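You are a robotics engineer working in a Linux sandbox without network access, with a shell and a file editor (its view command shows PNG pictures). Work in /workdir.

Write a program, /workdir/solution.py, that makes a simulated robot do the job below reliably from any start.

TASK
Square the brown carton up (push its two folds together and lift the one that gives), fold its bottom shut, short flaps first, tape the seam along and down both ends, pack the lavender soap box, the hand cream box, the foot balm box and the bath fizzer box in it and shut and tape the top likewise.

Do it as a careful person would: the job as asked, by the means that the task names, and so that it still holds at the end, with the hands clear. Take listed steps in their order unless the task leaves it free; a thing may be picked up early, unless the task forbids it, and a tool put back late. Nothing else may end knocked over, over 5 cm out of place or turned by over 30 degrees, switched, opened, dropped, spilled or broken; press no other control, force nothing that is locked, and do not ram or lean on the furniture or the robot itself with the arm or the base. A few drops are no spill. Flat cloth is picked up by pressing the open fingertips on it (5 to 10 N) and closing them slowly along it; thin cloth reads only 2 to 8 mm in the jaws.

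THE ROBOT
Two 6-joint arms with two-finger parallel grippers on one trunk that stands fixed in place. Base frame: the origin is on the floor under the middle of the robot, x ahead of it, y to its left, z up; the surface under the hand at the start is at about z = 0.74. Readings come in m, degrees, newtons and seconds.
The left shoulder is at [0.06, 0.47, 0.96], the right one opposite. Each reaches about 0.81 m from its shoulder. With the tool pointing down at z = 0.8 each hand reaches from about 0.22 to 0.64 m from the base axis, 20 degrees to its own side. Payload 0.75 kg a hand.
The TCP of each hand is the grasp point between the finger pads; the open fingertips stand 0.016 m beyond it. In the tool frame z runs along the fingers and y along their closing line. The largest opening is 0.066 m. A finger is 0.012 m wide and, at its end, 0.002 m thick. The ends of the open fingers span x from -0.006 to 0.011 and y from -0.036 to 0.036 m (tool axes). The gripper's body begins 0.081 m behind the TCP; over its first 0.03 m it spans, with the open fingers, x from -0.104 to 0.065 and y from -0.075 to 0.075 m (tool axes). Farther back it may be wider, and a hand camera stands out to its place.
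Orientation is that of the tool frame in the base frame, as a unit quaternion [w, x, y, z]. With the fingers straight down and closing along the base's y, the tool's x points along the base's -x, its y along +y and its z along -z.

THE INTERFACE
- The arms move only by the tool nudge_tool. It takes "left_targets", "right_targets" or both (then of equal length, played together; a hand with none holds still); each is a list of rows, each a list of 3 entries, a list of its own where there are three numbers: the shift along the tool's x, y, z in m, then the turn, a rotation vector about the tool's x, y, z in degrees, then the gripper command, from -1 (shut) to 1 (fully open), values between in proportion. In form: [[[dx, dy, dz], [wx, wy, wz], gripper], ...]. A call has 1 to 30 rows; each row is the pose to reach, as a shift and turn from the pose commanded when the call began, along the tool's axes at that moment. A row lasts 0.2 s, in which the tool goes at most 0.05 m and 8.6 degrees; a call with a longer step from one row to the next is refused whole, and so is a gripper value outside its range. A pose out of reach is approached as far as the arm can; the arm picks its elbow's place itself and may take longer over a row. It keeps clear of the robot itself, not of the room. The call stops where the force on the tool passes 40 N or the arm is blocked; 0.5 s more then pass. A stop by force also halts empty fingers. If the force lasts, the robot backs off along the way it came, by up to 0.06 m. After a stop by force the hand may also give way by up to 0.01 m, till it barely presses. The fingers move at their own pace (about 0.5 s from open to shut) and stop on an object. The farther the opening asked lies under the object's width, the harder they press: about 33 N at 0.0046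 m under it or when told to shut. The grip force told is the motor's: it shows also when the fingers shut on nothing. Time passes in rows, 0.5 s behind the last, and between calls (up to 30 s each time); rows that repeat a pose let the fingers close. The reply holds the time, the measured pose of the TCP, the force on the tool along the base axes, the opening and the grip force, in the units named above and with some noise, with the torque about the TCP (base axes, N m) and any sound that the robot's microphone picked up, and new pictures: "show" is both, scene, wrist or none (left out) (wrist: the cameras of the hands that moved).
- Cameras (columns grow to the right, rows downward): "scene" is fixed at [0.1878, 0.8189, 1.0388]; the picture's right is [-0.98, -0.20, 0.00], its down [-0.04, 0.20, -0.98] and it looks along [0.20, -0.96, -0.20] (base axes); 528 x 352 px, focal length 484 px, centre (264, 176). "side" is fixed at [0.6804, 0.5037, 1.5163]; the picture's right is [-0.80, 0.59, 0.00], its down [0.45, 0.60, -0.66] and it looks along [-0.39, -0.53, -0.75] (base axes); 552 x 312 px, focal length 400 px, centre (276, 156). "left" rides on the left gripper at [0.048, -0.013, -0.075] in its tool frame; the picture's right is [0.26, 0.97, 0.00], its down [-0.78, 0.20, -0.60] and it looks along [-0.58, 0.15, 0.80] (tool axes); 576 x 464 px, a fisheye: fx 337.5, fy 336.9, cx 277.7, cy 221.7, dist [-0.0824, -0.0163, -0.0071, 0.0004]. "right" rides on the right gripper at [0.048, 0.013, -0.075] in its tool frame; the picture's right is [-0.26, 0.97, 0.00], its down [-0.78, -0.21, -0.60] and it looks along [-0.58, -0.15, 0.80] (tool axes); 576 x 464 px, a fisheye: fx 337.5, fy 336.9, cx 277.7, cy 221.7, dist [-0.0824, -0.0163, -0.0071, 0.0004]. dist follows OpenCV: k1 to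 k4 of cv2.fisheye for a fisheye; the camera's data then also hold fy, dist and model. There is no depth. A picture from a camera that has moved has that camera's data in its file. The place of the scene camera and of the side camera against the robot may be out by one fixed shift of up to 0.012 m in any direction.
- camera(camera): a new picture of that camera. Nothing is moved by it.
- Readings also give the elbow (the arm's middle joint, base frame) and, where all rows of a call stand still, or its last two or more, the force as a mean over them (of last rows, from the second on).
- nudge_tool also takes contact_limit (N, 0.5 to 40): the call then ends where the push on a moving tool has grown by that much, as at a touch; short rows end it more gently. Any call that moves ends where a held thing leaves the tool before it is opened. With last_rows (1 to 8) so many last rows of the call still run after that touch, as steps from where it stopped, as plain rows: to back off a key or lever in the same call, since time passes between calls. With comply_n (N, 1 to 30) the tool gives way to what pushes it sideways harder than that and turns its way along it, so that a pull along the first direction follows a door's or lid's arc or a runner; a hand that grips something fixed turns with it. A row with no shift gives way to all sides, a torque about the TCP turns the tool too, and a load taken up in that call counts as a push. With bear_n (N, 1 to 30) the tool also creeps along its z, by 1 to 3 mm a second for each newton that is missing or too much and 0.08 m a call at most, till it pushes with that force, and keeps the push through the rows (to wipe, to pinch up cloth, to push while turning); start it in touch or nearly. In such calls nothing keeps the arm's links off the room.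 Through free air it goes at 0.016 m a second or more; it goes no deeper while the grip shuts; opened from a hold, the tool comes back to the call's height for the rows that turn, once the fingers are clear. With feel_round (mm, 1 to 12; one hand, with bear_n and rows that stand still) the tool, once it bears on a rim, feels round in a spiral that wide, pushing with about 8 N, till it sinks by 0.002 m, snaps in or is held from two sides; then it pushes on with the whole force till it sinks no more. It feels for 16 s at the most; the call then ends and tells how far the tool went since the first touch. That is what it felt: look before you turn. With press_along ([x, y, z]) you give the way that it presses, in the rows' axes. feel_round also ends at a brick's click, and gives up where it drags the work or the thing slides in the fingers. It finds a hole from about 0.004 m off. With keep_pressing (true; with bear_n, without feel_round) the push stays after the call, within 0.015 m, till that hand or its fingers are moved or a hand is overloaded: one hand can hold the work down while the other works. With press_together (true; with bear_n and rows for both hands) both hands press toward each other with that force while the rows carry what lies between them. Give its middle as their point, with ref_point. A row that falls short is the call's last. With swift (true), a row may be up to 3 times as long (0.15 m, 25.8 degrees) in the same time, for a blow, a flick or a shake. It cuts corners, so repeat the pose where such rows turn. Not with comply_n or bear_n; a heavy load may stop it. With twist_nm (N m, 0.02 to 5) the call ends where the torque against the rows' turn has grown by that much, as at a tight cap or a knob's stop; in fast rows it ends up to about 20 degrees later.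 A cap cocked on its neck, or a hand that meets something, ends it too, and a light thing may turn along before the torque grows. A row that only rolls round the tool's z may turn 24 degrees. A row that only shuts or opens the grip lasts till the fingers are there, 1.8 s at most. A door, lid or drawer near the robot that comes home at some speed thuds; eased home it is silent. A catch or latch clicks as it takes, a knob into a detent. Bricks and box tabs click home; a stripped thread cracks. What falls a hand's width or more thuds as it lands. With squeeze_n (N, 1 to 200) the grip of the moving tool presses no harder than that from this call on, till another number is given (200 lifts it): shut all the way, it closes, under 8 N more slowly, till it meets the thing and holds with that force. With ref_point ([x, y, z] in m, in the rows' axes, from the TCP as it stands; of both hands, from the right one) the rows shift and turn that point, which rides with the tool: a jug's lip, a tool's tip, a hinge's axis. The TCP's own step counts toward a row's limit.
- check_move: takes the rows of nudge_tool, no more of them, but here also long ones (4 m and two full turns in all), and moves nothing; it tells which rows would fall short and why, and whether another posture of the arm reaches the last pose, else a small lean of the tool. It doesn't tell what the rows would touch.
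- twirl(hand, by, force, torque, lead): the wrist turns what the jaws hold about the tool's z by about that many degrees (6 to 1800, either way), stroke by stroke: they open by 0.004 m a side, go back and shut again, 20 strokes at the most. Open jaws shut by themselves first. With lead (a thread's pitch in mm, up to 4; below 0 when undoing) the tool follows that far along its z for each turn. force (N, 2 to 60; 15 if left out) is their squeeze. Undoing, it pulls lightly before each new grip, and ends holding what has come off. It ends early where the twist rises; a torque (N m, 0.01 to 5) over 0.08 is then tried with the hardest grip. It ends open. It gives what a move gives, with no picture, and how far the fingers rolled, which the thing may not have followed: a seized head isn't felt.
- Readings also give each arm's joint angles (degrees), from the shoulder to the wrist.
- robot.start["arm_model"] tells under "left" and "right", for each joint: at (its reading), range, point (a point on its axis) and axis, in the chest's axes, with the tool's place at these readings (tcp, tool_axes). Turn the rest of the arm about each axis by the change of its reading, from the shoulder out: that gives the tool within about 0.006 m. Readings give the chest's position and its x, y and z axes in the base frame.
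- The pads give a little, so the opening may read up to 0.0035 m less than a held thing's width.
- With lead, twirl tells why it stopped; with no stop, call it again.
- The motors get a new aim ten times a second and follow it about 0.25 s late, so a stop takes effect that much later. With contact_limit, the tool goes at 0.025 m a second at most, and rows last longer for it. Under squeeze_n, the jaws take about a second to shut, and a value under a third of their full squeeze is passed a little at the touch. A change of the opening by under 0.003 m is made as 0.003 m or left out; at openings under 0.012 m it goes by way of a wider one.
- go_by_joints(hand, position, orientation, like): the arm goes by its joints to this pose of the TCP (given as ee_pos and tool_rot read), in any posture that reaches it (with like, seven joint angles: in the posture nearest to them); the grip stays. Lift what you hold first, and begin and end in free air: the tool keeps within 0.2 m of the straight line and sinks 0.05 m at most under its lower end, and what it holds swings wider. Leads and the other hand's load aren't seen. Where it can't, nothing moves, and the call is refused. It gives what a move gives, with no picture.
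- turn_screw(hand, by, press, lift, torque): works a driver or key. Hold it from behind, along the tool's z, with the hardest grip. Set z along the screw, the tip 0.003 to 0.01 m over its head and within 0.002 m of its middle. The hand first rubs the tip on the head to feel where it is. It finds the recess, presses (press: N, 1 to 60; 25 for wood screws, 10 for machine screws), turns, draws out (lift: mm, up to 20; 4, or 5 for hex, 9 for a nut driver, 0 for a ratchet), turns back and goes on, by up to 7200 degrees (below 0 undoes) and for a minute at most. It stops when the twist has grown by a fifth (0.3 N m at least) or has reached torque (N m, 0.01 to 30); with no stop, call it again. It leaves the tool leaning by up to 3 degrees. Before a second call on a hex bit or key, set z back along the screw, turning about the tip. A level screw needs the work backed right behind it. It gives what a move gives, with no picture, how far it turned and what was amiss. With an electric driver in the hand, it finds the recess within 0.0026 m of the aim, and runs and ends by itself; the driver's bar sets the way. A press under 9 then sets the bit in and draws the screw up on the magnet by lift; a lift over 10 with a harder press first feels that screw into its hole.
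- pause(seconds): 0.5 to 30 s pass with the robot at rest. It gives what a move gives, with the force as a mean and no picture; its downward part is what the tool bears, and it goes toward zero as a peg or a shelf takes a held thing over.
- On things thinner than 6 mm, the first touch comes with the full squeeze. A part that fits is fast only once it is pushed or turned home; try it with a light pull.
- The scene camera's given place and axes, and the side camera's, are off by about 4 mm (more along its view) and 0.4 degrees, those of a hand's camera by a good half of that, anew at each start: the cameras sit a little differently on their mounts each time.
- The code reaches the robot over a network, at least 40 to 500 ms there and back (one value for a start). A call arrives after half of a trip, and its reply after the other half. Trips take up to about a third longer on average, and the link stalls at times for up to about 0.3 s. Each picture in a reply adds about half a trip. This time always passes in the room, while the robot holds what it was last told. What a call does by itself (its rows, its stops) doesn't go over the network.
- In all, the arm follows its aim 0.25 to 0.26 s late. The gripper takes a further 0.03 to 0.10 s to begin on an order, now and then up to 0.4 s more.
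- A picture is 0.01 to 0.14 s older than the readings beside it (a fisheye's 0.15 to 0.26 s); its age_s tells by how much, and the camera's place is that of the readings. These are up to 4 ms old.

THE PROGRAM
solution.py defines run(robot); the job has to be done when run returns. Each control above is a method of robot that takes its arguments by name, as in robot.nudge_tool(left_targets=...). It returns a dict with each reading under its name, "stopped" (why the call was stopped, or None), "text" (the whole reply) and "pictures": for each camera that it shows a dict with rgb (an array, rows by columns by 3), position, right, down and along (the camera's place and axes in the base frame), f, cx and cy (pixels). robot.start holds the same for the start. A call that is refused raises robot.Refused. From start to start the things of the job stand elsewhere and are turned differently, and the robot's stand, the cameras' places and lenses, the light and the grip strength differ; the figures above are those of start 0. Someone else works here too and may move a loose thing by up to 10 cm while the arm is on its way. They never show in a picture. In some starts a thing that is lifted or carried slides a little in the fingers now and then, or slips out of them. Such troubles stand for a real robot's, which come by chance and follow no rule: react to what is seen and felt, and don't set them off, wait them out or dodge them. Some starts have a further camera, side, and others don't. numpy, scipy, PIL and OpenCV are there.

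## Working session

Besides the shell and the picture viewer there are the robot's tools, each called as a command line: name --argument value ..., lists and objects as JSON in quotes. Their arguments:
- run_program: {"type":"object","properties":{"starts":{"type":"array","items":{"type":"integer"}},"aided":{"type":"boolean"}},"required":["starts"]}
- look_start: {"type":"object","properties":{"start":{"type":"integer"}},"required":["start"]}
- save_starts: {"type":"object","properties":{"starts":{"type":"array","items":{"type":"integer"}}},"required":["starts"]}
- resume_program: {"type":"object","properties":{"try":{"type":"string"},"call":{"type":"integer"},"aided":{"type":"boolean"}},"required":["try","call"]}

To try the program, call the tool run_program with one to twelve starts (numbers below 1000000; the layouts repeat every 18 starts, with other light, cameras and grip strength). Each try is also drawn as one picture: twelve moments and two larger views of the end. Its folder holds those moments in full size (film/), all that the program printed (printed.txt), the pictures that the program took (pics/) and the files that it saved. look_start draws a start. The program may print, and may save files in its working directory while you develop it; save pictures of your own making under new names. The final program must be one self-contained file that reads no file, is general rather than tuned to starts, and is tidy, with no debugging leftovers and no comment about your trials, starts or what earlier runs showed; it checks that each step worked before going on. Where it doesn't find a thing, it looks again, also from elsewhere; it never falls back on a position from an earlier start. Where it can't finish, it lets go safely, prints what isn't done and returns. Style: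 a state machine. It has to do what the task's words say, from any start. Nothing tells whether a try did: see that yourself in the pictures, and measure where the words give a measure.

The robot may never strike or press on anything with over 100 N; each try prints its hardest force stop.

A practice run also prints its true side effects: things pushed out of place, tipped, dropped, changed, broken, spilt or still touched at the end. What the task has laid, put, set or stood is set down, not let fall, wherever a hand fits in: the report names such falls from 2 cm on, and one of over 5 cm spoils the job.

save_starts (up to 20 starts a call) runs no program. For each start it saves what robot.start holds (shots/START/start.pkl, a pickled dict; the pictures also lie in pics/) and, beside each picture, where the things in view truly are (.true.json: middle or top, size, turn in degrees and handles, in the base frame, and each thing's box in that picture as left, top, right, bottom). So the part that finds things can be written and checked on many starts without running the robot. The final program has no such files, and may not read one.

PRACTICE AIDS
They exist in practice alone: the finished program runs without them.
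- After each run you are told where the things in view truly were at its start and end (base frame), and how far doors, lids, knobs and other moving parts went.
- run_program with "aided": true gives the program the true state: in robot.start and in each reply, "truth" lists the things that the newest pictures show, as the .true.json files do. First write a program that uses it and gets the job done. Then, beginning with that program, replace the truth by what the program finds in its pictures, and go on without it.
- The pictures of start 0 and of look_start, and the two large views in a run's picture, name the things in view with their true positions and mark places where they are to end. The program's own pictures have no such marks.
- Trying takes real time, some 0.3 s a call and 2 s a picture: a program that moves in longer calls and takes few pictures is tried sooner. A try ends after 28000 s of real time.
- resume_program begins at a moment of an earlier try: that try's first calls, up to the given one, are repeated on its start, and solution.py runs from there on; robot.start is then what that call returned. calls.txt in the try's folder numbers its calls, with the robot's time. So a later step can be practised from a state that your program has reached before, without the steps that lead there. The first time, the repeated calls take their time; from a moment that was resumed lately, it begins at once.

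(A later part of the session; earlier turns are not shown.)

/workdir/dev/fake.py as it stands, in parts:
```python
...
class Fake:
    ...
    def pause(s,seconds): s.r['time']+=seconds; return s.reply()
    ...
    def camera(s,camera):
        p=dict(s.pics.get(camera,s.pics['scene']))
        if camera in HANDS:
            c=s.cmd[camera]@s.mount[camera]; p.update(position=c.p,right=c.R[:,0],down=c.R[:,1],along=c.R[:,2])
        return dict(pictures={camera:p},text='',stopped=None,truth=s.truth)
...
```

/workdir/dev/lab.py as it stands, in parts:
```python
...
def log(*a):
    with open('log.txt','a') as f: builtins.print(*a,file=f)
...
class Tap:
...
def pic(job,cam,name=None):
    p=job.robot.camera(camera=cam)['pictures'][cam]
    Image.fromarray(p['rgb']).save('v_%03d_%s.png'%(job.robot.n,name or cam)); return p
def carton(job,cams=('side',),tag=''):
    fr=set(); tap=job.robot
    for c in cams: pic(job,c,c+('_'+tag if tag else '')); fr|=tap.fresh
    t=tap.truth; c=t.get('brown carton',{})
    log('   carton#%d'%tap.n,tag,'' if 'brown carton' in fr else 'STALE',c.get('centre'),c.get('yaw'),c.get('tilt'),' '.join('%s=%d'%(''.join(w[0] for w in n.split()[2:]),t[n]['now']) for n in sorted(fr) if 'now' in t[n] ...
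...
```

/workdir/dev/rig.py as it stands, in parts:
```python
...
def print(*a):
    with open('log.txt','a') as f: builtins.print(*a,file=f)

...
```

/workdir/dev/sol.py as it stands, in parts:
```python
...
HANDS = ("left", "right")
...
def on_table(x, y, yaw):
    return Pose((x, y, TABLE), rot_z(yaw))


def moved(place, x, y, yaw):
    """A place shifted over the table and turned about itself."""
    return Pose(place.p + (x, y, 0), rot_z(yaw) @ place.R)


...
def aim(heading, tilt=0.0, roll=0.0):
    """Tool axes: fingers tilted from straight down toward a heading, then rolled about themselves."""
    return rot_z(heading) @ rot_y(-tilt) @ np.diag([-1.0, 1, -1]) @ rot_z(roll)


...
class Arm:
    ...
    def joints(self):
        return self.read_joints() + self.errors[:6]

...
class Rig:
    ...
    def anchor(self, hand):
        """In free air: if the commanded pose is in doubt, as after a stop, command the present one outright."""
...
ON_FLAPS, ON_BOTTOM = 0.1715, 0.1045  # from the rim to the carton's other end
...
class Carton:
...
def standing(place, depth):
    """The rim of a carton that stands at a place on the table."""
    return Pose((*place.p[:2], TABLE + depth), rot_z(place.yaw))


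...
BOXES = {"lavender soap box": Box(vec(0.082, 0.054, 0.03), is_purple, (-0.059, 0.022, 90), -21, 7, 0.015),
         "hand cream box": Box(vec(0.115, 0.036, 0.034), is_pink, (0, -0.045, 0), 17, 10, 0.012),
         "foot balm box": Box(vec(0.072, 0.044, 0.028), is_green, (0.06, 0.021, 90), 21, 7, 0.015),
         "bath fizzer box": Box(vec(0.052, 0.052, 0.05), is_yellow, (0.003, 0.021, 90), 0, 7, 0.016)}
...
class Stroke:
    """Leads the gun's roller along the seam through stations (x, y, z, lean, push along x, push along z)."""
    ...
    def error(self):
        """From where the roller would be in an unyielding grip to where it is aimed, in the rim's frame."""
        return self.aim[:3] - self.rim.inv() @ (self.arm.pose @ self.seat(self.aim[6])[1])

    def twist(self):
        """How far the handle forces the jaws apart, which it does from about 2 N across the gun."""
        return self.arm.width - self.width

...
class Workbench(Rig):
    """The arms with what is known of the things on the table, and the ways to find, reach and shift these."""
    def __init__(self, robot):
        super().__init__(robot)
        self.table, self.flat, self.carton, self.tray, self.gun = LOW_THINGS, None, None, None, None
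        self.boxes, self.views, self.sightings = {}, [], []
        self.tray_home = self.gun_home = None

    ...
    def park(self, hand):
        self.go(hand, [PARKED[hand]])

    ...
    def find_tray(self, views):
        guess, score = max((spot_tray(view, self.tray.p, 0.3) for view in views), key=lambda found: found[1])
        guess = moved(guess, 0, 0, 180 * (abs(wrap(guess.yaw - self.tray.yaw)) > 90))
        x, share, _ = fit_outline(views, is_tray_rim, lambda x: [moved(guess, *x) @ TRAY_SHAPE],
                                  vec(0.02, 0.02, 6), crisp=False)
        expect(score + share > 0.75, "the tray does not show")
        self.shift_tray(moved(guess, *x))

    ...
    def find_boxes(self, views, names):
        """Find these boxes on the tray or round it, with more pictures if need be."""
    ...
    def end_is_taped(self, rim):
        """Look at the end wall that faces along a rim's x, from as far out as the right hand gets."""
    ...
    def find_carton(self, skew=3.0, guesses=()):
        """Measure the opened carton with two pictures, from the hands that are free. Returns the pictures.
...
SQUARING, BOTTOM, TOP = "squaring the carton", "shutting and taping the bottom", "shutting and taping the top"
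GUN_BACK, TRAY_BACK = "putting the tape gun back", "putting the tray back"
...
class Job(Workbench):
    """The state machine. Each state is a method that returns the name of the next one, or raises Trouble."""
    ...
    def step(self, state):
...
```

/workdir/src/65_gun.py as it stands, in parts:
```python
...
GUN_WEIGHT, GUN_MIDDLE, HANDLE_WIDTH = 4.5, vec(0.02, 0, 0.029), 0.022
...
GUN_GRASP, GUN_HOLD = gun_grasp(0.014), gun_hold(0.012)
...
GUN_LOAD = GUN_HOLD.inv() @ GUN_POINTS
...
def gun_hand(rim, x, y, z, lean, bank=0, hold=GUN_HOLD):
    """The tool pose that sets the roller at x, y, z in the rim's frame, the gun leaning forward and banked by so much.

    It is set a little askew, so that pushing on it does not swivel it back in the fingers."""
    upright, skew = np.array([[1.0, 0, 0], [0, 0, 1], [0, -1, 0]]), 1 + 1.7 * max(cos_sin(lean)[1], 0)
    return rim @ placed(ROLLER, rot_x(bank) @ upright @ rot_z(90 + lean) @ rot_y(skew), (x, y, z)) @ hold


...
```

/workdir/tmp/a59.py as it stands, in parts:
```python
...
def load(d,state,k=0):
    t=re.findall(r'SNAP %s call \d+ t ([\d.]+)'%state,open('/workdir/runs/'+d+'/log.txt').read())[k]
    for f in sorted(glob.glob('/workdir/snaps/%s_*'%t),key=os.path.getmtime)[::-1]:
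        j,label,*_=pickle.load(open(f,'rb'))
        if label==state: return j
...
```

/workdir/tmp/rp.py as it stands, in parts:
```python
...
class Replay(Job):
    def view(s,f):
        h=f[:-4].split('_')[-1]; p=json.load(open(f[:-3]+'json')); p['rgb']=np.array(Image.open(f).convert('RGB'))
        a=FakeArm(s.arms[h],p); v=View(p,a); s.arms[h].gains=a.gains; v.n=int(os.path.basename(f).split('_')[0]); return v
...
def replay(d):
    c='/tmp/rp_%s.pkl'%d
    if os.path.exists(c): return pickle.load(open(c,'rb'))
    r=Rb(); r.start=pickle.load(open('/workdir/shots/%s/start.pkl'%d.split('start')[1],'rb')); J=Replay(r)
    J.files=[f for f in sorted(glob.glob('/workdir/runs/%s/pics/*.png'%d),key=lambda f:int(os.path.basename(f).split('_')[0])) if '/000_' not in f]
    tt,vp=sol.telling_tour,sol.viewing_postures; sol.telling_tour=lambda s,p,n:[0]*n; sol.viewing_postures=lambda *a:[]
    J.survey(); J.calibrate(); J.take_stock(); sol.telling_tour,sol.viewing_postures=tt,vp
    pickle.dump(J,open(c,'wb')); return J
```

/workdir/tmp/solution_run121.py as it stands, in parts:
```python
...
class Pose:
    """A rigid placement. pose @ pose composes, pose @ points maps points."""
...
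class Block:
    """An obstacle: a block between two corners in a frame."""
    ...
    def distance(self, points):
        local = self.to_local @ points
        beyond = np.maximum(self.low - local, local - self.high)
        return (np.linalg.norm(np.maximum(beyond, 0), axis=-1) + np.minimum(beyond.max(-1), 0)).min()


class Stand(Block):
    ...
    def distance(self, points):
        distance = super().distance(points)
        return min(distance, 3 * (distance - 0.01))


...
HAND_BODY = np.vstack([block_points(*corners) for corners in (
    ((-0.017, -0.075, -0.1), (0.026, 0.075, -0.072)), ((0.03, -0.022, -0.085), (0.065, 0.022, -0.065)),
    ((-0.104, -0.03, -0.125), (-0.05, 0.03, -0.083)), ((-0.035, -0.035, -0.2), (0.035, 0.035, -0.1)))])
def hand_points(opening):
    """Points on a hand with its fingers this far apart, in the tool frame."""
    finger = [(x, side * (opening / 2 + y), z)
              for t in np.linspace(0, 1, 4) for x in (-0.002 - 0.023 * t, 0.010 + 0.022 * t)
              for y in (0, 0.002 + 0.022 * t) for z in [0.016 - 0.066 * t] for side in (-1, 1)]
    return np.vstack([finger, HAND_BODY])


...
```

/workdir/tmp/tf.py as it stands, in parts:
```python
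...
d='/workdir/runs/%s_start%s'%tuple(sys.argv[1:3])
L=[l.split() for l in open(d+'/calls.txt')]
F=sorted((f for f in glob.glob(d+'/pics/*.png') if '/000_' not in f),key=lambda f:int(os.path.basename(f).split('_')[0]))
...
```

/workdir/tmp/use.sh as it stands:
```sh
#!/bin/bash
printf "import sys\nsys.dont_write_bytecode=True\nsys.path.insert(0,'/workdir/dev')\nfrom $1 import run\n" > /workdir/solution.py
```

```bash
cd /workdir && cat src/20_motion.py | sed -n 1,285p | grep -v '^\s*$' | head -c 16000; sed -n 1,50p dev/lab.py | cut -c1-220
```

```text
# ------------------------------------------------------------------ motion
ROW_TIME, ROW_SHIFT, ROW_TURN, LONGEST_ROW = 0.2, 0.04, 6.5, vec(0.049, 8.4)
FELL_SHORT = "a row fell short"
OPEN, SHUT = 0.066, 0.0
FINGERTIP = vec(0.004, 0, 0.016)
NO_LOAD = np.zeros((0, 3))
JOINT_STIFFNESS = vec(1.25, 4.0, 3.5, 0.7, 1.5, 0.5)  # N m a degree
STRETCHED_ELBOW = 14
class Arm:
    """One arm. Poses are true ones; `errors` tells how the motors' readings differ from them."""
    def __init__(self, hand, reply):
        self.hand = hand
        self.errors = np.zeros(15)
        self.reply = reply
        self.sent, self.unsure = self.read_pose(), False
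        self.opening = OPEN
        self.holds, self.load, self.source = None, NO_LOAD, None
        self.trim = np.zeros(6)
        self.drift = np.zeros(6)
        self.gains = None
        self.lens = View(reply["pictures"][hand], self)
        self.q = self.joints()
    def read_pose(self):
        w, x, y, z = self.reply[self.hand + "_tool_rot"]
        return Pose(self.reply[self.hand + "_ee_pos"], Rotation.from_quat([x, y, z, w]).as_matrix())
    def read_joints(self):
        told = np.delete(self.reply[self.hand + "_joint angles"], 2) * JOINT_SIGN[self.hand]
        q = inverse(self.hand, self.read_pose(), told)
        return q if q is not None and np.abs(q - told).max() < 1 else told
    def joints(self):
        return self.read_joints() + self.errors[:6]
    def place(self, q):
        return forward(self.hand, q).shifted(self.errors[6:9])
    def solve(self, pose, near=None):
        return inverse(self.hand, pose.shifted(-self.errors[6:9]), near)
    def reach(self, pose, near):
        """The joint angles for a pose, or None if the motors cannot take them."""
        q = self.solve(pose, near)
        return q if q is not None and joint_margin(q - self.errors[:6]) >= 0 else None
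    def farthest(self, start, goal):
        """The last pose that the tool can get to on the straight way between two."""
        last, q = start, self.q
        for t in np.linspace(0, 1, 13)[1:]:
            q = self.reach(start.toward(goal, t), q)
            if q is None:
                break
            last = start.toward(goal, t)
        return last
    @property
    def pose(self):
        """Where the tool is."""
        return self.place(self.joints())
    @property
    def target(self):
        """Where the tool was last asked to be."""
        return self.place(self.q)
    @property
    def width(self):
        return self.reply[self.hand + "_width"]
    @property
    def force(self):
        return np.array(self.reply[self.hand + "_ft_force"])
    def has_grip(self):
        """Whether there is still something between the fingers."""
        return self.width > 0.012
    def miss(self, touch):
        """From where a touch should be to where that point of the tool is."""
        return self.pose @ touch.point - touch.at
    def slopes(self, q, point):
        """How a point of the tool moves with each joint, in m a radian."""
        return np.array([self.place(q + e) @ point - self.place(q) @ point
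                         for e in 0.01 * np.eye(6)]) / np.radians(0.01)
    def give(self, q, force, point):
        """How far the soft joints have to be overdriven to push with this force at a point of the tool."""
        return self.slopes(q, point) @ force / JOINT_STIFFNESS
    def stiffness(self, point):
        """The force it takes to displace a point of the tool, in N a metre."""
        slopes = self.slopes(self.q, point)
        return np.linalg.inv(slopes.T @ (np.radians(1 / JOINT_STIFFNESS)[:, None] * slopes))
    def lack(self, force):
        """How much harder to press down for this force. Near its shoulder, more of the arm's reading is friction."""
        reach = np.linalg.norm((self.target.p - SHOULDER[self.hand])[:2])
        return np.clip((force + np.interp(reach, (0.3, 0.6), (6, 0)) - self.force[2]) / 1.35, -12, 6)
    def pushing(self, pose):
        """The pose to ask for so that the tool pushes as a touch demands."""
        q = self.solve(pose, self.q) if isinstance(pose, Touch) else None
        return pose if q is None else self.place(q + self.give(q, pose.force, pose.point))
    def lag(self, q):
        """How far the joints are expected to rest from their command, by weight and friction."""
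        shoulder, elbow = gravity_load(self.hand, q)
        sag = vec(0, 0.14 * shoulder - 0.5, 0.1 * elbow - 0.3, 0.1, 0.1, 0)
        friction = vec(0.08, 0.2 + 0.08 * abs(shoulder), 0.28, 0.25, 0.2, 0.2)
        return sag - friction * self.drift
    def turn(self, change):
        """Note which way the joints go. A trim outlasts neither a reversal nor a long way."""
        drift = np.clip(self.drift + change / 0.3, -1, 1)
        self.trim, self.drift = self.trim * np.exp(-0.7 * np.abs(drift - self.drift) - np.abs(change).max() / 30), drift
    def command(self, q):
        """The pose to send so that the joints come to q. It steps over a straight wrist, on which a row would stall."""
        self.turn(q - self.q)
        self.q = q
        sent = q - self.errors[:6] - self.lag(q) + self.trim
        sent[4] = np.copysign(max(abs(sent[4]), 1.5), sent[4])
        return forward(self.hand, sent)
    def astray(self):
        """Whether the tool is farther from its command than soft joints can explain."""
        distance, angle = self.read_pose().gap(self.sent)
        return distance > 0.07 or angle > 14
    def halted(self, sent):
        """Take over the pose at which a call was stopped. A stop also lets an idle arm go slack."""
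        self.sent, self.unsure = sent, True
        q = inverse(self.hand, self.sent, self.read_joints())
        q = (self.read_joints() if q is None else q) + self.errors[:6] - self.trim
        self.q = q + self.lag(q)
class Rig:
    """The two arms and their cameras."""
    def __init__(self, robot):
        self.robot = robot
        self.arms = {hand: Arm(hand, robot.start) for hand in HANDS}
        self.left, self.right = self.arms["left"], self.arms["right"]
        self.heard = ""
    def call(self, name, **arguments):
        reply = getattr(self.robot, name)(**arguments)
        for arm in self.arms.values():
            if arm.hand + "_ee_pos" in reply:
                arm.reply = reply
        self.heard += " ".join(re.findall(r"heard:( .*)", reply["text"]))
        return reply
    def wait(self, seconds=0.5):
        self.call("pause", seconds=seconds)
    def look(self, hand):
        """A picture from a hand's camera, taken when the hand has come to rest."""
        self.wait()
        return View(self.call("camera", camera=hand)["pictures"][hand], self.arms[hand])
    def play(self, tracks, **options):
        """Run rows of (joints, opening) for one or both hands. Returns why it stopped, or None."""
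        arms = [self.arms[hand] for hand in tracks]
        poses, openings = [[arm.sent for arm in arms]], [None]
        for row in zip(*tracks.values()):
            last, new = poses[-1], [arm.command(q) for arm, (q, _) in zip(arms, row)]
            count = int(np.max([np.array(a.gap(b)) / LONGEST_ROW for a, b in zip(last, new)])) + 1
            poses += [[a.toward(b, (i + 1) / count) for a, b in zip(last, new)] for i in range(count)]
            openings += [[opening for _, opening in row]] * count
        first, leeway = 0, 0.02
        while first < len(poses) - 1:
            paths, rows = list(zip(*poses[first:first + 29])), {}
            for arm, path, widths in zip(arms, paths, zip(*openings[first + 1:first + 29])):
                steps = [path[0].inv() @ pose for pose in path[1:]]
                grips = np.clip(2 * np.array(widths) / OPEN - 1, -1, 1).tolist()
                rows[arm.hand + "_targets"] = [[s.p.tolist(), to_rotvec(s.R).tolist(), g] for s, g in zip(steps, grips)]
                arm.opening = widths[-1]
            reply = self.call("nudge_tool", **rows, **options)
            stopped = reply["stopped"]
            short = re.search(r"\(row (\d+):.*? short by ([\d.]+) m and ([\d.]+)", reply["text"])
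            count = int(short.group(1)) if short else len(paths[0]) - 1
            first += count
            leeway -= max(float(short.group(2)), 0.004 * float(short.group(3)), 0.004) if short else 0
            for arm, path in zip(arms, paths):
                arm.sent = self.stopped_at(arm, path, reply["text"]) if stopped else path[count]
                if arm.astray():
                    arm.sent, leeway = arm.read_pose(), -1
                arm.unsure |= bool(short)
            if stopped or leeway < 0:
                for arm in self.arms.values() if stopped else arms:
                    arm.halted(arm.sent if arm in arms else arm.read_pose())
                return stopped or FELL_SHORT
        return None
    @staticmethod
    def stopped_at(arm, poses, text):
        """The commanded pose after a stop: the measured one, or the point on the rows' line nearest to it."""
        here = arm.read_pose()
        row = re.search(r"in row (\d+)", text)
        if "on the row's line" not in text or not row:
            return here
        poses, nearest = poses[:int(row.group(1)) + 1], []
        for a, b in zip(poses, poses[1:]):
            step = b.p - a.p
            nearest.append(a.toward(b, np.clip((here.p - a.p) @ step / (step @ step + 1e-12), 0, 1)))
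        return min(nearest, key=lambda pose: np.linalg.norm(pose.p - here.p))
    def anchor(self, hand):
        """In free air: if the commanded pose is in doubt, as after a stop, command the present one outright."""
        arm = self.arms[hand]
        if not arm.unsure and np.all(np.array(arm.pose.gap(arm.target)) < (0.028, 3.5)):
            return
        q = arm.joints()
        if q[2] < STRETCHED_ELBOW:
            q += (0, -12, 20, 0, -8, 0)
        pose, like = arm.command(q), np.insert((q - arm.errors[:6]) * JOINT_SIGN[hand], 2, 0)
        with suppress(self.robot.Refused):
            self.call("go_by_joints", hand=hand, position=pose.p.tolist(), like=like.tolist(),
                      orientation=np.roll(Rotation.from_matrix(pose.R).as_quat(), 1).tolist())
            arm.sent, arm.unsure = pose, False
    def move(self, *paths, **options):
        """Like lead, where nothing should stop the hands."""
        stopped = self.lead(*paths, **options)
        expect(not stopped, f"the hands were stopped: {stopped}")
    def lead(self, left=None, right=None, speed=0.12, turn=30.0, hold=0, opening=None, **options):
        """Straight lines through poses (one, or a list) for one or both hands, in step.
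        Returns why they stopped, or None."""
        paths = {hand: list(map(self.arms[hand].pushing, path if isinstance(path, list) else [path]))
                 for hand, path in zip(HANDS, (left, right)) if path is not None}
        tracks = {hand: [] for hand in paths}
        last = {hand: self.arms[hand].target for hand in paths}
        for k in range(max(map(len, paths.values()))):
            goal = {hand: path[min(k, len(path) - 1)] for hand, path in paths.items()}
            distance, angle = np.max([last[hand].gap(goal[hand]) for hand in paths], axis=0)
            count = max(1, int(np.ceil(max(distance / min(speed * ROW_TIME, ROW_SHIFT * 0.8),
                                           angle / min(turn * ROW_TIME, ROW_TURN)) - 1e-3)))
            for hand, track in tracks.items():
                arm = self.arms[hand]
                for i in range(count):
                    q = arm.reach(last[hand].toward(goal[hand], (i + 1) / count), track[-1][0] if track else arm.q)
                    expect(q is not None, f"the {hand} hand cannot reach {np.round(goal[hand].p, 3)}")
                    track.append((q, arm.opening if opening is None else opening))
            last = goal
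        return self.play({hand: track + track[-1:] * hold for hand, track in tracks.items()}, **options)
    def swing(self, hand, postures):
        """Go by the joints through these postures."""
        arm, track = self.arms[hand], []
        for last, q in zip([arm.q] + postures, postures):
            fine = [arm.place(between) for between in np.linspace(last, q, 9)]
            distance, angle = 8 * np.max([a.gap(b) for a, b in zip(fine, fine[1:])], axis=0)
            straight = np.abs(np.linspace(last[4], q[4], 50) - arm.errors[4]).min() < 4
            rows = max(distance / (ROW_SHIFT * 0.8), angle / ROW_TURN, np.abs(q - last).max() / 8, 1)
            rows *= 1.5 if straight else 1
            track += list(np.linspace(last, q, 1 + int(np.ceil(rows)))[1:])
        return self.play({hand: [(q, arm.opening) for q in track]})
    def grip(self, hand, opening, hold=4, **options):
        return self.play({hand: [(self.arms[hand].q, opening)] * hold}, **options)
    def settle(self, *hands, within=0.002):
        """In free air: trim the command till the tool rests where it was asked to."""
        for _ in range(4):
            off = [self.arms[hand] for hand in hands]
            off = [arm for arm in off if np.any(np.array(arm.pose.gap(arm.target)) > (within, 1.0))]
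            if not off:
                return
            for arm in off:
                change, trim = arm.q - arm.joints(), arm.trim
                arm.turn(change * (np.abs(change) > 0.1))
                arm.trim = np.clip(trim + 0.8 * change, -2.5, 2.5)
            self.play({arm.hand: [(arm.q, arm.opening)] * 2 for arm in off})
"""dev harness: call counting, truth log, snapshots for resume_program"""
import pickle, builtins, os, time
import numpy as np
import sol
from sol import *
from PIL import Image
np.set_printoptions(precision=3,suppress=True,linewidth=170)
def log(*a):
    with open('log.txt','a') as f: builtins.print(*a,file=f)
def say(*a):
    import sys,traceback
    log('>>',*a); e=sys.exc_info()[1]
    if e is not None and not isinstance(e,Trouble): log('BUG',traceback.format_exc())
class Tap:
    def __init__(s,robot):
        s._r=robot; s.start=robot.start; s.Refused=robot.Refused; s.n=0; s.truth={}; s.fresh=set(); s.last=robot.start; s.verbose=True
        s.take(robot.start)
    def take(s,r):
        if r.get('pictures') and 'truth' in r:
            s.truth.update({t['name']:t for t in r['truth']}); s.fresh={t['name'] for t in r['truth']}
        if 'right_ee_pos' in r: s.last=r
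    def __getattr__(s,name):
        f=getattr(s._r,name)
        def g(**kw):
            s.n+=1
            try: r=f(**kw)
            except s.Refused as e:
                log('   REFUSED',s.n,name,e); raise
            s.take(r)
            if name!='camera' and getattr(s,'job',None) and not r.get('stopped'):
                with open('rec.txt','a') as f_:
                    for h,a in s.job.arms.items():
                        old=a.reply; a.reply=r; qr=a.read_joints(); a.reply=old; qs=inverse(h,a.sent,qr)
                        if qs is not None: builtins.print(s.n,int(h=='right'),*np.round(np.r_[qs,qr,r[h+'_ft_force'],r[h+'_ft_torque'],a.drift,a.trim,a.q-a.errors[:6],name=='pause'],3),file=f_)
            if name!='camera':
                extra=[l for l in r['text'].split('\n') if l.strip() and not l.startswith(('time','left_','right_','chest','left joints allow','right joints allow','stops so far'))]
                if extra and s.verbose: log('   !',s.n,' | '.join(extra)[:330])
            return r
        return g
def key(r): return '/workdir/snaps/%.1f_%s.pkl'%(r['time'],'_'.join('%.3f'%x for x in list(r['right_ee_pos'])+list(r['left_ee_pos'])))
def nearest(r):
    import glob
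    me=np.r_[r['time']*.002,r['right_ee_pos'],r['left_ee_pos']]
    def d(f):
        v=np.array([float(x) for x in os.path.basename(f)[:-4].split('_')]); v[0]*=.002
        return round(np.abs(v-me).max()/.0015),-os.path.getmtime(f)
    f=min(glob.glob('/workdir/snaps/*.pkl'),key=d); assert d(f)[0]<3,(f,d(f)); return f
def snap(job,label):
    tap=job.robot; job.wait(0.5); job.robot=None
    for a in job.arms.values(): a.reply={k:v for k,v in a.reply.items() if k not in('pictures','truth')}
```

```bash
cd /workdir && cat > tmp/cn.py <<'E'
"""cn.py try pic... : call number of pictures"""
import sys,glob,os
d='/workdir/runs/'+sys.argv[1]
L=[l.split() for l in open(d+'/calls.txt')]
F=sorted(int(os.path.basename(f).split('_')[0]) for f in glob.glob(d+'/pics/*.png') if '/000_' not in f)
C=[l[:2] for l in L if l[3]=='camera']
for n in sys.argv[2:]: print(n,C[F.index(int(n))])
E
python3 tmp/cn.py 121_start78 727 740 830; python3 tmp/cn.py 121_start86 135 434 450 482 497 525 550
cat > dev/r2.py <<'E'
"""go on from a moment of an unaided try, with what its pictures told; settings in dev/cfg2.py"""
from lab import *
import cfg2, traceback, re
def run(robot):
    tap=Tap(robot); tap.verbose=False
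    K=pickle.load(open('/workdir/snaps2/%s.pkl'%cfg2.TRY,'rb'))
    start=dict(tap.pause(seconds=0.5)); start['pictures']={h:tap.camera(camera=h)['pictures'][h] for h in HANDS}
    tap.start=start
    J=Job(tap); sol.print=say
    for k,v in K.items():
        if k!='arms': setattr(J,k,v)
    for h,a in J.arms.items():
        a.errors,a.gains=K['arms'][h]; a.q=a.joints(); a.unsure=True; J.anchor(h)
    f=Stroke.follow
    def follow(s,track):
        n=len(J.heard)
        try: f(s,track)
        finally: log('   st',tap.n,np.round(s.aim[:3]*1e3),np.round(s.aim[3:]),'err',np.round(s.error()*1e3),'tw %.1f'%(s.twist()*1e3),'F',np.round(s.rim.R.T@s.arm.force),' '.join(re.findall('rip|snap|thud',J.heard[n:])),'w%.1f'%s.weak)
    Stroke.follow=follow
    g=Workbench.find_carton
    def fc(s,*a,**k):
        r=g(s,*a,**k); log('   carton',tap.n,s.carton.rim.p,'%.1f'%s.carton.rim.yaw,np.round(s.carton.angles),'%.1f'%s.carton.skew); return r
    Workbench.find_carton=fc
    try:
        state=cfg2.setup(J); first=True
        while state and (first or state not in cfg2.UNTIL):
            first=False; state=J.step(state)
        if hasattr(cfg2,'after'): cfg2.after(J)
    except Exception: log(traceback.format_exc())
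E
mkdir -p snaps2; cat > tmp/mk2.py <<'E'
from rp import *
for d in sys.argv[1:]:
    J=replay(d)
    K={k:getattr(J,k) for k in ('table','flat','tray','gun','boxes','tray_home')}
    K['arms']={h:(a.errors,a.gains) for h,a in J.arms.items()}
    pickle.dump(K,open('/workdir/snaps2/%s.pkl'%d,'wb'))
    print(d,J.tray.p,J.tray.yaw,J.gun.p,J.gun.yaw,[a.errors for a in J.arms.values()])
    F=[f for f in J.files if 'left' in f][:3]; print(F)
    V=[J.view(f) for f in F]; J.find_tray(V); J.find_boxes(V,list(BOXES)); print('slid',J.tray.p,J.tray.yaw,{n:(p.p,round(p.yaw)) for n,p in J.boxes.items()})
    K['tray'],K['boxes']=J.tray,J.boxes
    pickle.dump(K,open('/workdir/snaps2/%s.pkl'%d,'wb'))
E
cd tmp; python3 mk2.py 121_start78 121_start86
cat > ../dev/cfg2.py <<'E'
from sol import *
TRY='121_start78'; UNTIL=('look_again','check_tape')
def setup(J):
    J.boxes={}; J.to_do=[TOP,GUN_BACK,TRAY_BACK]; J.creased=ON_BOTTOM; J.gun_home=J.gun
    J.carton=Carton(standing(on_table(.355,-.112,161.3),ON_BOTTOM),ON_BOTTOM,(37,90,37,90))
    J.find_carton()
    return 'bend_long_flaps'
def after(J):
    J.find_carton(guesses=[Carton(J.carton.rim, J.carton.depth, (45, 90) * 2)]); J.park('left')
    print('ends',[J.end_is_taped(moved(J.carton.rim,0,0,t)) for t in (180,0)])
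E
bash use.sh r2
```

```text
727 ['670', '1423.5']
740 ['683', '1450.9']
830 ['771', '1625.2']
135 ['107', '265.1']
434 ['382', '1021.3']
450 ['397', '1069.5']
482 ['428', '1132.4']
497 ['443', '1174.1']
525 ['470', '1233.9']
550 ['494', '1281.2']
121_start78 [0.396 0.253 0.74 ] 173.19413267144222 [ 0.52  -0.469  0.74 ] -4.4664361703943 [array([-0.071, -0.053,  0.162,  2.099, -3.452,  1.822, -0.011,  0.004,  0.001,  0.001, -0.002, -0.   , -0.191, -0.24 ,  0.024]), array([ 0.125, -0.205,  0.243, -3.938,  0.137, -3.622, -0.005,  0.009, -0.   , -0.005,  0.   ,  0.005, -0.173,  0.044, -0.034])]
['/workdir/runs/121_start78/pics/127_left.png', '/workdir/runs/121_start78/pics/130_left.png', '/workdir/runs/121_start78/pics/133_left.png']
slid [0.402 0.332 0.74 ] 173.3655467191891 {'bath fizzer box': (array([0.32 , 0.302, 0.744]), 83), 'foot balm box': (array([0.338, 0.384, 0.744]), -5), 'hand cream box': (array([0.456, 0.281, 0.744]), -6), 'lavender soap box': (array([0.473, 0.364, 0.744]), -6)}
121_start86 [0.477 0.148 0.74 ] 94.44488931417868 [ 0.351 -0.645  0.74 ] -5.323675952793786 [array([-0.002,  0.454, -0.682,  0.055,  0.302, -0.101, -0.001,  0.001,  0.   , -0.002,  0.001,  0.002, -0.24 , -0.034, -0.002]), array([ 0.071,  0.114, -0.169, -2.235,  0.352,  1.039, -0.003,  0.005,  0.001,  0.   ,  0.001, -0.001, -0.113,  0.11 ,  0.001])]
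['/workdir/runs/121_start86/pics/128_left.png', '/workdir/runs/121_start86/pics/132_left.png', '/workdir/runs/121_start86/pics/135_left.png']
slid [0.368 0.218 0.74 ] 96.27255560035668 {'bath fizzer box': (array([0.32 , 0.29 , 0.744]), 5), 'foot balm box': (array([0.405, 0.292, 0.744]), -85), 'hand cream box': (array([0.33 , 0.151, 0.744]), -84), 'lavender soap box': (array([0.415, 0.155, 0.744]), -84)}
```

resume_program --try "121_start78" --call 670

```text
start 78: the program crashed; ended at 1425 s after 1 calls; force stops 0; side effects: care tray was pushed out of place; picture: runs/123_start78/film.png
truly, at the start (base frame, m): lavender soap box middle [0.466, 0.273, 0.759], turned 172.0 degrees; brown carton inside top [0.321, -0.119, 0.813], turned -118.0 degrees; hand cream box middle [0.449, 0.189, 0.761], turned 172.0 degrees; foot balm box middle [0.33, 0.297, 0.758], turned 172.0 degrees; bath fizzer box middle [0.311, 0.213, 0.769], turned 172.0 degrees; brown carton left wall middle [0.374, -0.114, 0.748], turned to 2.0 degrees (shut 90.0, open 0.0); brown carton left bottom flap middle [0.302, -0.075, 0.748], turned to 0.0 degrees (shut 90.0, open 0.0); brown carton front bottom flap middle [0.284, -0.099, 0.742], turned to 0.0 degrees (shut 90.0, open 0.0); brown carton left top flap middle [0.447, -0.153, 0.748], turned to 0.0 degrees (shut 90.0, open 0.0); brown carton front top flap middle [0.436, -0.181, 0.742], turned to 0.0 degrees (shut 90.0, open 0.0); brown carton back wall middle [0.293, -0.263, 0.751], turned to 178.0 degrees (shut 90.0, open 0.0); brown carton back bottom flap middle [0.217, -0.222, 0.751], turned to 0.0 degrees (shut 90.0, open 0.0); brown carton back top flap middle [0.369, -0.304, 0.751], turned to 0.0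 degrees (shut 90.0, open 0.0); brown carton right wall middle [0.279, -0.29, 0.744], turned to 2.0 degrees (shut 90.0, open 0.0); carton leaflet middle [0.616, -0.157, 0.873], turned -82.0 degrees; grey gift tray middle [0.393, 0.242, 0.746], turned 172.0 degrees
truly, at the end (base frame, m): brown carton middle [0.328, -0.185, 0.792], turned 162.0 degrees; lavender soap box middle [0.396, -0.152, 0.762], turned 73.0 degrees; brown carton inside top [0.35, -0.117, 0.748], turned 162.0 degrees; hand cream box middle [0.36, -0.071, 0.764], turned 162.0 degrees; foot balm box middle [0.288, -0.117, 0.761], turned 72.0 degrees; bath fizzer box middle [0.339, -0.135, 0.769], turned 163.0 degrees; brown carton back top flap middle [0.363, -0.064, 0.874], turned to 28.8 degrees (shut 90.0, open 0.0); brown carton right top flap middle [0.285, -0.095, 0.838], turned to 92.5 degrees (shut 90.0, open 0.0); brown carton back wall middle [0.368, -0.047, 0.792], turned to 91.9 degrees (shut 90.0, open 0.0); tape gun middle [0.522, -0.468, 0.769], turned -3.0 degrees; brown carton right wall middle [0.251, -0.085, 0.792], turned to 88.1 degrees (shut 90.0, open 0.0); brown carton front top flap middle [0.333, -0.168, 0.874], turned to 30.3 degrees (shut 90.0, open 0.0); brown carton left top flap middle [0.41, -0.138, 0.839], turned to 89.5 degrees (shut 90.0, open 0.0); brown carton back bottom flap middle [0.357, -0.081, 0.742], turned to 90.1 degrees (shut 90.0, open 0.0); brown carton front bottom flap middle [0.339, -0.151, 0.742], turned to 90.1 degrees (shut 90.0, open 0.0); brown carton left wall middle [0.445, -0.148, 0.792], turned to 88.1 degrees (shut 90.0, open 0.0)
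truly, parts that move: brown carton left wall turns from 90 (shut) to 0 (open) degrees: 2 at the start, 2 to 135 on the way, 88.1 at the end; brown carton left bottom flap turns from 90 (shut) to 0 (open) degrees: 0 at the start, 0 to 155.1 on the way, 89.8 at the end; brown carton front bottom flap turns from 90 (shut) to 0 (open) degrees: 0 at the start, -2 to 90.6 on the way, 90.1 at the end; brown carton left top flap turns from 90 (shut) to 0 (open) degrees: 0 at the start, 0 to 149.6 on the way, 89.5 at the end; brown carton front top flap turns from 90 (shut) to 0 (open) degrees: 0 at the start, -152 to 90.8 on the way, 30.3 at the end; brown carton back wall turns from 90 (shut) to 0 (open) degrees: 178 at the start, 45 to 178 on the way, 91.9 at the end; brown carton back bottom flap turns from 90 (shut) to 0 (open) degrees: 0 at the start, -5.8 to 90.7 on the way, 90.1 at the end; brown carton back top flap turns from 90 (shut) to 0 (open) degrees: 0 at the start, -155.3 to 90.5 on the way, 28.8 at the end
Traceback (most recent call last):
  File "/workdir/dev/r2.py", line 7, in run
    start=dict(tap.pause(seconds=0.5)); start['pictures']={h:tap.camera(camera=h)['pictures'][h] for h in HANDS}
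               ~~~~~~~~~^^^^^^^^^^^^^
  File "/workdir/dev/lab.py", line 32, in g
    for h,a in s.job.arms.items():
               ^^^^^^^^^^
AttributeError: 'function' object has no attribute 'arms'
```

```bash
cd /workdir && sed -i 's/tap.verbose=False/tap.verbose=False; tap.job=None/' dev/r2.py
```

```text
(no output)
```

resume_program --try "121_start78" --call 670

```text
start 78: the program ran to its end; ended at 1659 s after 124 calls; force stops 0; side effects: care tray was pushed out of place; picture: runs/124_start78/film.png
truly, at the start (base frame, m): lavender soap box middle [0.466, 0.273, 0.759], turned 172.0 degrees; brown carton inside top [0.321, -0.119, 0.813], turned -118.0 degrees; hand cream box middle [0.449, 0.189, 0.761], turned 172.0 degrees; foot balm box middle [0.33, 0.297, 0.758], turned 172.0 degrees; bath fizzer box middle [0.311, 0.213, 0.769], turned 172.0 degrees; brown carton left wall middle [0.374, -0.114, 0.748], turned to 2.0 degrees (shut 90.0, open 0.0); brown carton left bottom flap middle [0.302, -0.075, 0.748], turned to 0.0 degrees (shut 90.0, open 0.0); brown carton front bottom flap middle [0.284, -0.099, 0.742], turned to 0.0 degrees (shut 90.0, open 0.0); brown carton left top flap middle [0.447, -0.153, 0.748], turned to 0.0 degrees (shut 90.0, open 0.0); brown carton front top flap middle [0.436, -0.181, 0.742], turned to 0.0 degrees (shut 90.0, open 0.0); brown carton back wall middle [0.293, -0.263, 0.751], turned to 178.0 degrees (shut 90.0, open 0.0); brown carton back bottom flap middle [0.217, -0.222, 0.751], turned to 0.0 degrees (shut 90.0, open 0.0); brown carton back top flap middle [0.369, -0.304, 0.751], turned to 0.0 degrees (shut 90.0, open 0.0); brown carton right wall middle [0.279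, -0.29, 0.744], turned to 2.0 degrees (shut 90.0, open 0.0); carton leaflet middle [0.616, -0.157, 0.873], turned -82.0 degrees; grey gift tray middle [0.393, 0.242, 0.746], turned 172.0 degrees
truly, at the end (base frame, m): brown carton middle [0.328, -0.187, 0.792], turned 162.0 degrees; brown carton right top flap middle [0.285, -0.096, 0.837], turned to 93.3 degrees (shut 90.0, open 0.0); brown carton right wall middle [0.251, -0.086, 0.792], turned to 88.1 degrees (shut 90.0, open 0.0); brown carton front top flap middle [0.339, -0.153, 0.843], turned to 90.4 degrees (shut 90.0, open 0.0); brown carton back top flap middle [0.357, -0.083, 0.843], turned to 90.5 degrees (shut 90.0, open 0.0); brown carton back wall middle [0.368, -0.049, 0.792], turned to 91.9 degrees (shut 90.0, open 0.0); brown carton left top flap middle [0.411, -0.139, 0.838], turned to 91.5 degrees (shut 90.0, open 0.0); brown carton left wall middle [0.445, -0.149, 0.792], turned to 88.1 degrees (shut 90.0, open 0.0); grey gift tray middle [0.4, 0.322, 0.746], turned 172.0 degrees
truly, parts that move: brown carton left wall turns from 90 (shut) to 0 (open) degrees: 2 at the start, 2 to 88.1 on the way, 88.1 at the end; brown carton left bottom flap turns from 90 (shut) to 0 (open) degrees: 0 at the start, 0 to 0 on the way, 0 at the end; brown carton front bottom flap turns from 90 (shut) to 0 (open) degrees: 0 at the start, 0 to 0 on the way, 0 at the end; brown carton left top flap turns from 90 (shut) to 0 (open) degrees: 0 at the start, 0 to 96.7 on the way, 91.5 at the end; brown carton front top flap turns from 90 (shut) to 0 (open) degrees: 0 at the start, 0 to 90.7 on the way, 90.4 at the end; brown carton back wall turns from 90 (shut) to 0 (open) degrees: 178 at the start, 91.9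 to 178 on the way, 91.9 at the end; brown carton back bottom flap turns from 90 (shut) to 0 (open) degrees: 0 at the start, 0 to 90.1 on the way, 90 at the end; brown carton back top flap turns from 90 (shut) to 0 (open) degrees: 0 at the start, 0 to 90.5 on the way, 90.5 at the end
ends [True, True]
```

```bash
cd /workdir; d=$(ls -d runs/1*_start78 | sort | tail -1); echo $d; cat $d/log.txt | sed 's/\. */ /g;s/  */ /g' | head -120; ls $d/pics | grep png | tr '\n' ' '
```

```text
runs/124_start78
 carton 11 [ 0 347 -0 112 0 845] 162 8 [40 82 34 90 ] -2 1
>> bend long flaps
>> fold long flaps
>> fetch gun
 carton 29 [ 0 346 -0 119 0 845] 160 8 [ 91 85 91 104 ] -1 9
>> tape
 st 47 [-130 3 -34 ] [12 0 0 0 0 ] err [-2 -1 7 ] tw 0 0 F [-6 -6 -6 ] w0 0
 st 48 [-130 3 -34 ] [12 0 0 0 0 ] err [-2 0 3 ] tw 0 0 F [-5 -6 -5 ] w0 0
 st 49 [-104 3 -34 ] [12 5 0 0 0 ] err [ 4 -2 2 ] tw 0 4 F [-10 -5 -4 ] rip w0 0
 st 50 [-101 3 -23 ] [15 5 0 0 0 ] err [ 7 -2 2 ] tw 0 4 F [-9 -5 -5 ] w0 0
 st 51 [-99 3 -13 ] [20 5 0 0 0 ] err [ 9 -2 1 ] tw 0 4 F [-9 -6 -5 ] rip w0 0
 st 52 [-97 3 -4 ] [26 5 0 0 0 ] err [11 -4 -0 ] tw 0 4 F [-9 -5 -4 ] w0 0
 st 53 [-96 0 24 ] [6 3 0 0 0 ] err [-12 1 2 ] tw 0 1 F [ 5 4 -5 ] rip w0 0
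 st 54 [-94 -4 32 ] [1 0 0 0 0 ] err [ 3 -3 -0 ] tw 0 1 F [ 4 4 -5 ] w0 0
 st 55 [-87 -4 16 ] [ 1 2 -6 0 0 ] err [-1 -0 -1 ] tw 0 1 F [-2 -2 7 ] rip w0 0
 st 56 [-63 -5 16 ] [ 1 1 -7 0 0 ] err [ 4 -4 0 ] tw 0 0 F [-5 -4 5 ] rip rip w0 0
 st 57 [-63 -5 16 ] [ 1 1 -7 0 0 ] err [ 3 -2 1 ] tw 0 0 F [-1 1 10 ] w0 0
 st 58 [-36 -5 15 ] [ 1 1 -7 0 0 ] err [ 4 -3 -0 ] tw 0 0 F [-5 -3 8 ] rip w0 0
 st 59 [-10 -5 15 ] [ 1 1 -7 0 0 ] err [ 4 -2 -0 ] tw 0 0 F [-5 -3 7 ] rip w0 0
 st 62 [26 -8 15 ] [ 1 1 -7 0 0 ] err [ 1 -2 -0 ] tw 0 0 F [-4 -3 9 ] rip w0 0
 st 63 [60 -8 15 ] [ 1 1 -7 0 0 ] err [ 0 -1 0 ] tw 0 0 F [-3 -4 9 ] rip w0 0
>> tape end
 st 64 [94 -8 33 ] [8 0 0 0 0 ] err [ 2 -1 6 ] tw 0 0 F [-3 -6 -4 ] rip w0 0
 st 66 [ 94 -10 37 ] [82 0 0 0 0 ] err [ 2 -2 5 ] tw 0 0 F [-3 3 -3 ] w0 0
 st 67 [ 94 -10 37 ] [82 0 0 0 0 ] err [ 1 -1 2 ] tw 0 0 F [-2 3 -3 ] w0 0
 st 68 [ 94 -10 16 ] [82 0 -5 0 0 ] err [ 2 -4 1 ] tw 0 0 F [-2 2 3 ] w0 0
 st 69 [104 -10 12 ] [81 0 -3 0 0 ] err [ 1 -4 -2 ] tw 0 0 F [-0 2 1 ] w0 0
 st 70 [111 -10 12 ] [81 0 -3 0 0 ] err [ 0 -3 5 ] tw 0 0 F [-2 2 -1 ] w0 0
 st 71 [124 -8 12 ] [81 0 0 0 0 ] err [ 1 0 -0 ] tw 0 0 F [ 1 -1 -7 ] w0 0
 st 72 [122 -8 -8 ] [81 0 0 0 15 ] err [ 1 -2 2 ] tw 0 0 F [ 1 0 -8 ] w0 0
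 st 73 [117 -8 -8 ] [81 -2 0 0 15 ] err [-1 -3 3 ] tw 0 0 F [ 3 1 -8 ] w0 0
 st 74 [114 -8 -14 ] [79 -4 0 0 15 ] err [-3 -3 1 ] tw 0 0 F [ 6 -0 -7 ] rip w0 0
 st 75 [113 -8 -24 ] [77 -5 0 0 15 ] err [-4 -1 -3 ] tw 0 0 F [ 8 -0 -4 ] w0 0
 st 76 [113 -8 -37 ] [73 -5 0 0 15 ] err [ -3 4 -10 ] tw 0 0 F [ 9 -3 -1 ] w0 0
 st 77 [124 -8 -37 ] [73 0 0 0 15 ] err [ 7 2 -10 ] tw 0 0 F [-5 3 3 ] w0 0
 st 78 [122 1 -8 ] [81 0 0 0 15 ] err [ 1 -0 0 ] tw 0 0 F [ 1 -1 -2 ] w0 0
 st 79 [113 1 -8 ] [81 -2 0 0 15 ] err [-3 -0 1 ] tw 0 0 F [ 6 -2 -9 ] w0 0
 st 80 [110 1 -14 ] [79 -4 0 0 15 ] err [-6 1 2 ] tw 0 0 F [ 9 -4 -8 ] w0 0
 st 81 [109 1 -24 ] [77 -5 0 0 15 ] err [-7 3 -3 ] tw 0 0 F [10 -2 -5 ] w0 0
 st 82 [109 1 -37 ] [73 -5 0 0 15 ] err [ -7 5 -10 ] tw 0 0 F [10 -1 0 ] w0 0
 st 83 [124 1 -37 ] [73 0 0 0 15 ] err [ 8 3 -10 ] tw 0 0 F [-4 1 2 ] w0 0
 st 84 [122 -17 -8 ] [81 0 0 0 15 ] err [ 1 -1 1 ] tw 0 0 F [-3 4 -1 ] w0 0
 st 85 [109 -17 -8 ] [81 -2 0 0 15 ] err [-7 1 3 ] tw 0 0 F [ 9 -3 -8 ] rip w0 0
 st 86 [106 -17 -14 ] [79 -4 0 0 15 ] err [-10 1 2 ] tw 0 0 F [11 -3 -8 ] w0 0
 st 87 [105 -17 -24 ] [77 -5 0 0 15 ] err [-10 1 -2 ] tw 0 0 F [11 -2 -6 ] rip w0 0
 st 88 [105 -17 -37 ] [73 -5 0 0 15 ] err [-10 6 -8 ] tw 0 0 F [12 -2 -2 ] w0 0
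 st 89 [106 -17 -37 ] [60 -3 0 0 0 ] err [-7 1 6 ] tw 0 1 F [ 7 -5 -7 ] rip w0 0
 st 90 [108 -17 -37 ] [45 -3 0 0 0 ] err [-3 -0 3 ] tw 0 1 F [ 6 -4 -8 ] w0 0
 st 91 [110 -17 -37 ] [35 -3 0 0 0 ] err [-4 1 3 ] tw 0 1 F [ 6 -5 -6 ] snap w0 0
>> return gun
 st 92 [130 -17 -31 ] [35 0 0 0 0 ] err [ 1 -3 5 ] tw 0 1 F [-0 -1 -8 ] w0 0
 st 93 [130 -17 40 ] [40 0 0 0 0 ] err [ 1 -3 7 ] tw 0 1 F [-1 -2 -8 ] w0 0
 carton 114 [ 0 349 -0 119 0 845] 162 8 [48 91 66 84 ] 0 8
729_right.png 731_left.png 732_right.png 737_left.png 740_right.png 755_right.png 758_right.png 761_right.png 770_right.png 776_right.png 835_left.png 839_right.png 842_left.png 845_right.png 851_right.png 855_right.png 
```

```bash
cd /workdir/tmp && sed -n 3,42p ../src/65_gun.py; cat > b78.py <<'E'
from rp import *
B=Block(Pose(), (-0.4, -0.62, 0), (0.165, 0.62, 0.83))
for x in np.arange(.335,.41,.01):
  rim=standing(on_table(x,-.115,160),ON_BOTTOM); out=[]
  for xx,z,lean in ((.117,-.008,81),(.117,-.024,77),(.117,-.037,73),(.117,-.037,66)):
    T=gun_hand(rim,xx,-.008,z,lean,15)
    out.append([int(1e3*B.distance(T@p)) for p in (HAND_BODY,hand_points(HANDLE_WIDTH)[:32],GUN_LOAD)])
  print(round(x,3),out)
rim=standing(on_table(.347,-.115,160),ON_BOTTOM)
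T=gun_hand(rim,.117,-.008,-.037,73,15)
P=T@GUN_LOAD; d=np.array([B.distance(p[None]) for p in P]); i=np.argsort(d)[:6]; print(P[i],d[i],(GUN_HOLD@GUN_LOAD)[i])
P=T@hand_points(HANDLE_WIDTH); d=np.array([B.distance(p[None]) for p in P]); i=np.argsort(d)[:6]; print(P[i],d[i],hand_points(HANDLE_WIDTH)[i])
print(T.p,T.R)
E
python3 b78.py
```

```text
# ------------------------------------------------------------ the tape gun
# Its frame lies on the table under its middle, x from the handle to the roller. It is taken by the handle from above;
# when lifted it swivels in the fingers till the handle's end meets the hand. Upright, its weight twists it a little.

ROLL, ROLLER, ROLLER_RADIUS = vec(0.035, 0.008, 0.029), vec(0.1415, -0.0505, 0.029), 0.012
GUN_WEIGHT, GUN_MIDDLE, HANDLE_WIDTH = 4.5, vec(0.02, 0, 0.029), 0.022
GUN_PARTS = [((-0.154, -0.03, 0.01), (-0.03, -0.007, 0.048)), ((-0.02, -0.047, 0), (0.09, 0.063, 0.058)),
             ((0.09, -0.063, 0), (0.154, -0.025, 0.058))]
GUN_PLACE, GUN_PIVOT = on_table(0.44, -0.53, 0), vec(-0.008, -0.018, 0)
SEAM, WALL_END = BOARD + ROLLER_RADIUS, -0.037
RIP_SPACING = 0.04  # tape that comes off the roll is heard at least once in this length
TOP_LEAN, EDGE_LEAN, WALL_LEAN, WALL_BANK, SWIVEL_SQUEEZE = 1, 82, 90, 15, 19


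def gun_grasp(height):
    """The tool's pose in the gun's frame, with the fingertips so high over the table."""
    return placed(FINGERTIP, aim(0), (-0.046, -0.018, height))


def laid_flat(gun):
    """The nearest pose in which the gun lies on one of its sides."""
    return placed(ROLL, rot_z(gun.yaw) @ rot_x(180 * (gun.R[2, 2] < 0)), (*(gun @ ROLL)[:2], TABLE + ROLL[2]))


def righting(gun, roll, heading, way):
    """By the end of its handle, a gun that lies roll downward is stood on its roller, lifted, turned
    about and laid down.

    Returns the hand's path, and where the gun then lies."""
    before = on_table(*(gun @ GUN_PIVOT)[:2], gun.yaw)
    after, turn = on_table(*before.p[:2], heading), way * (way * (heading - gun.yaw + 180) % 360)
    arc = ((-0.13, 0.1, 0), (-0.13, 0.014, 0), (-0.1, 0.16, 15), (-0.01, 0.28, 30), (0, 0.34, 35))
    return ([before @ placed(FINGERTIP, aim(0, 0, roll), (x, 0, z)) for x, z, _ in arc]
            + [before @ placed(FINGERTIP, aim(angle, 0, roll), (0, 0, 0.34)) for angle in np.linspace(0, turn, 7)[1:]]
            + [after @ placed(FINGERTIP, aim(0, tilt, roll + 180), (x, 0, z))
               for x, z, tilt in arc[::-1]]), after @ Pose(-GUN_PIVOT)


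def gun_hold(height):
    """The tool's pose in the frame of the gun once that has swivelled."""
0.335 [[17, 48, 10], [17, 46, 3], [19, 44, 2], [45, 63, 5]]
0.345 [[17, 48, 17], [17, 46, 10], [19, 44, 4], [45, 63, 15]]
0.355 [[17, 48, 19], [17, 46, 10], [19, 44, 4], [45, 63, 17]]
0.365 [[17, 48, 20], [17, 46, 12], [19, 44, 9], [45, 63, 21]]
0.375 [[17, 48, 23], [17, 46, 17], [19, 44, 13], [45, 63, 27]]
0.385 [[17, 48, 24], [17, 46, 17], [19, 44, 13], [45, 63, 29]]
0.395 [[17, 48, 25], [17, 46, 20], [19, 44, 18], [45, 63, 34]]
0.405 [[17, 48, 28], [17, 46, 23], [19, 44, 21], [45, 63, 39]]
[[ 0.155 -0.002  0.835]
 [ 0.171 -0.039  0.834]
 [ 0.163 -0.066  0.841]
 [ 0.147 -0.029  0.842]
 [ 0.131  0.008  0.843]
 [ 0.179 -0.012  0.827]] [0.005 0.007 0.011 0.012 0.013 0.014] [[ 0.035 -0.047  0.   ]
 [ 0.062 -0.047  0.029]
 [ 0.062 -0.047  0.058]
 [ 0.035 -0.047  0.029]
 [ 0.007 -0.047  0.   ]
 [ 0.063 -0.047  0.   ]]
[[ 0.009 -0.055  0.849]
 [-0.002 -0.036  0.851]
 [-0.013 -0.018  0.853]
 [-0.002 -0.062  0.855]
 [-0.013 -0.043  0.856]
 [-0.024 -0.025  0.858]] [0.019 0.021 0.023 0.025 0.026 0.028] [[-0.017 -0.075 -0.072]
 [ 0.004 -0.075 -0.072]
 [ 0.026 -0.075 -0.072]
 [-0.017 -0.075 -0.086]
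 [ 0.004 -0.075 -0.086]
 [ 0.026 -0.075 -0.086]]
[0.084 0.005 0.893] [[-0.504  0.359  0.785]
 [ 0.861  0.133  0.492]
 [ 0.073  0.924 -0.376]]
```

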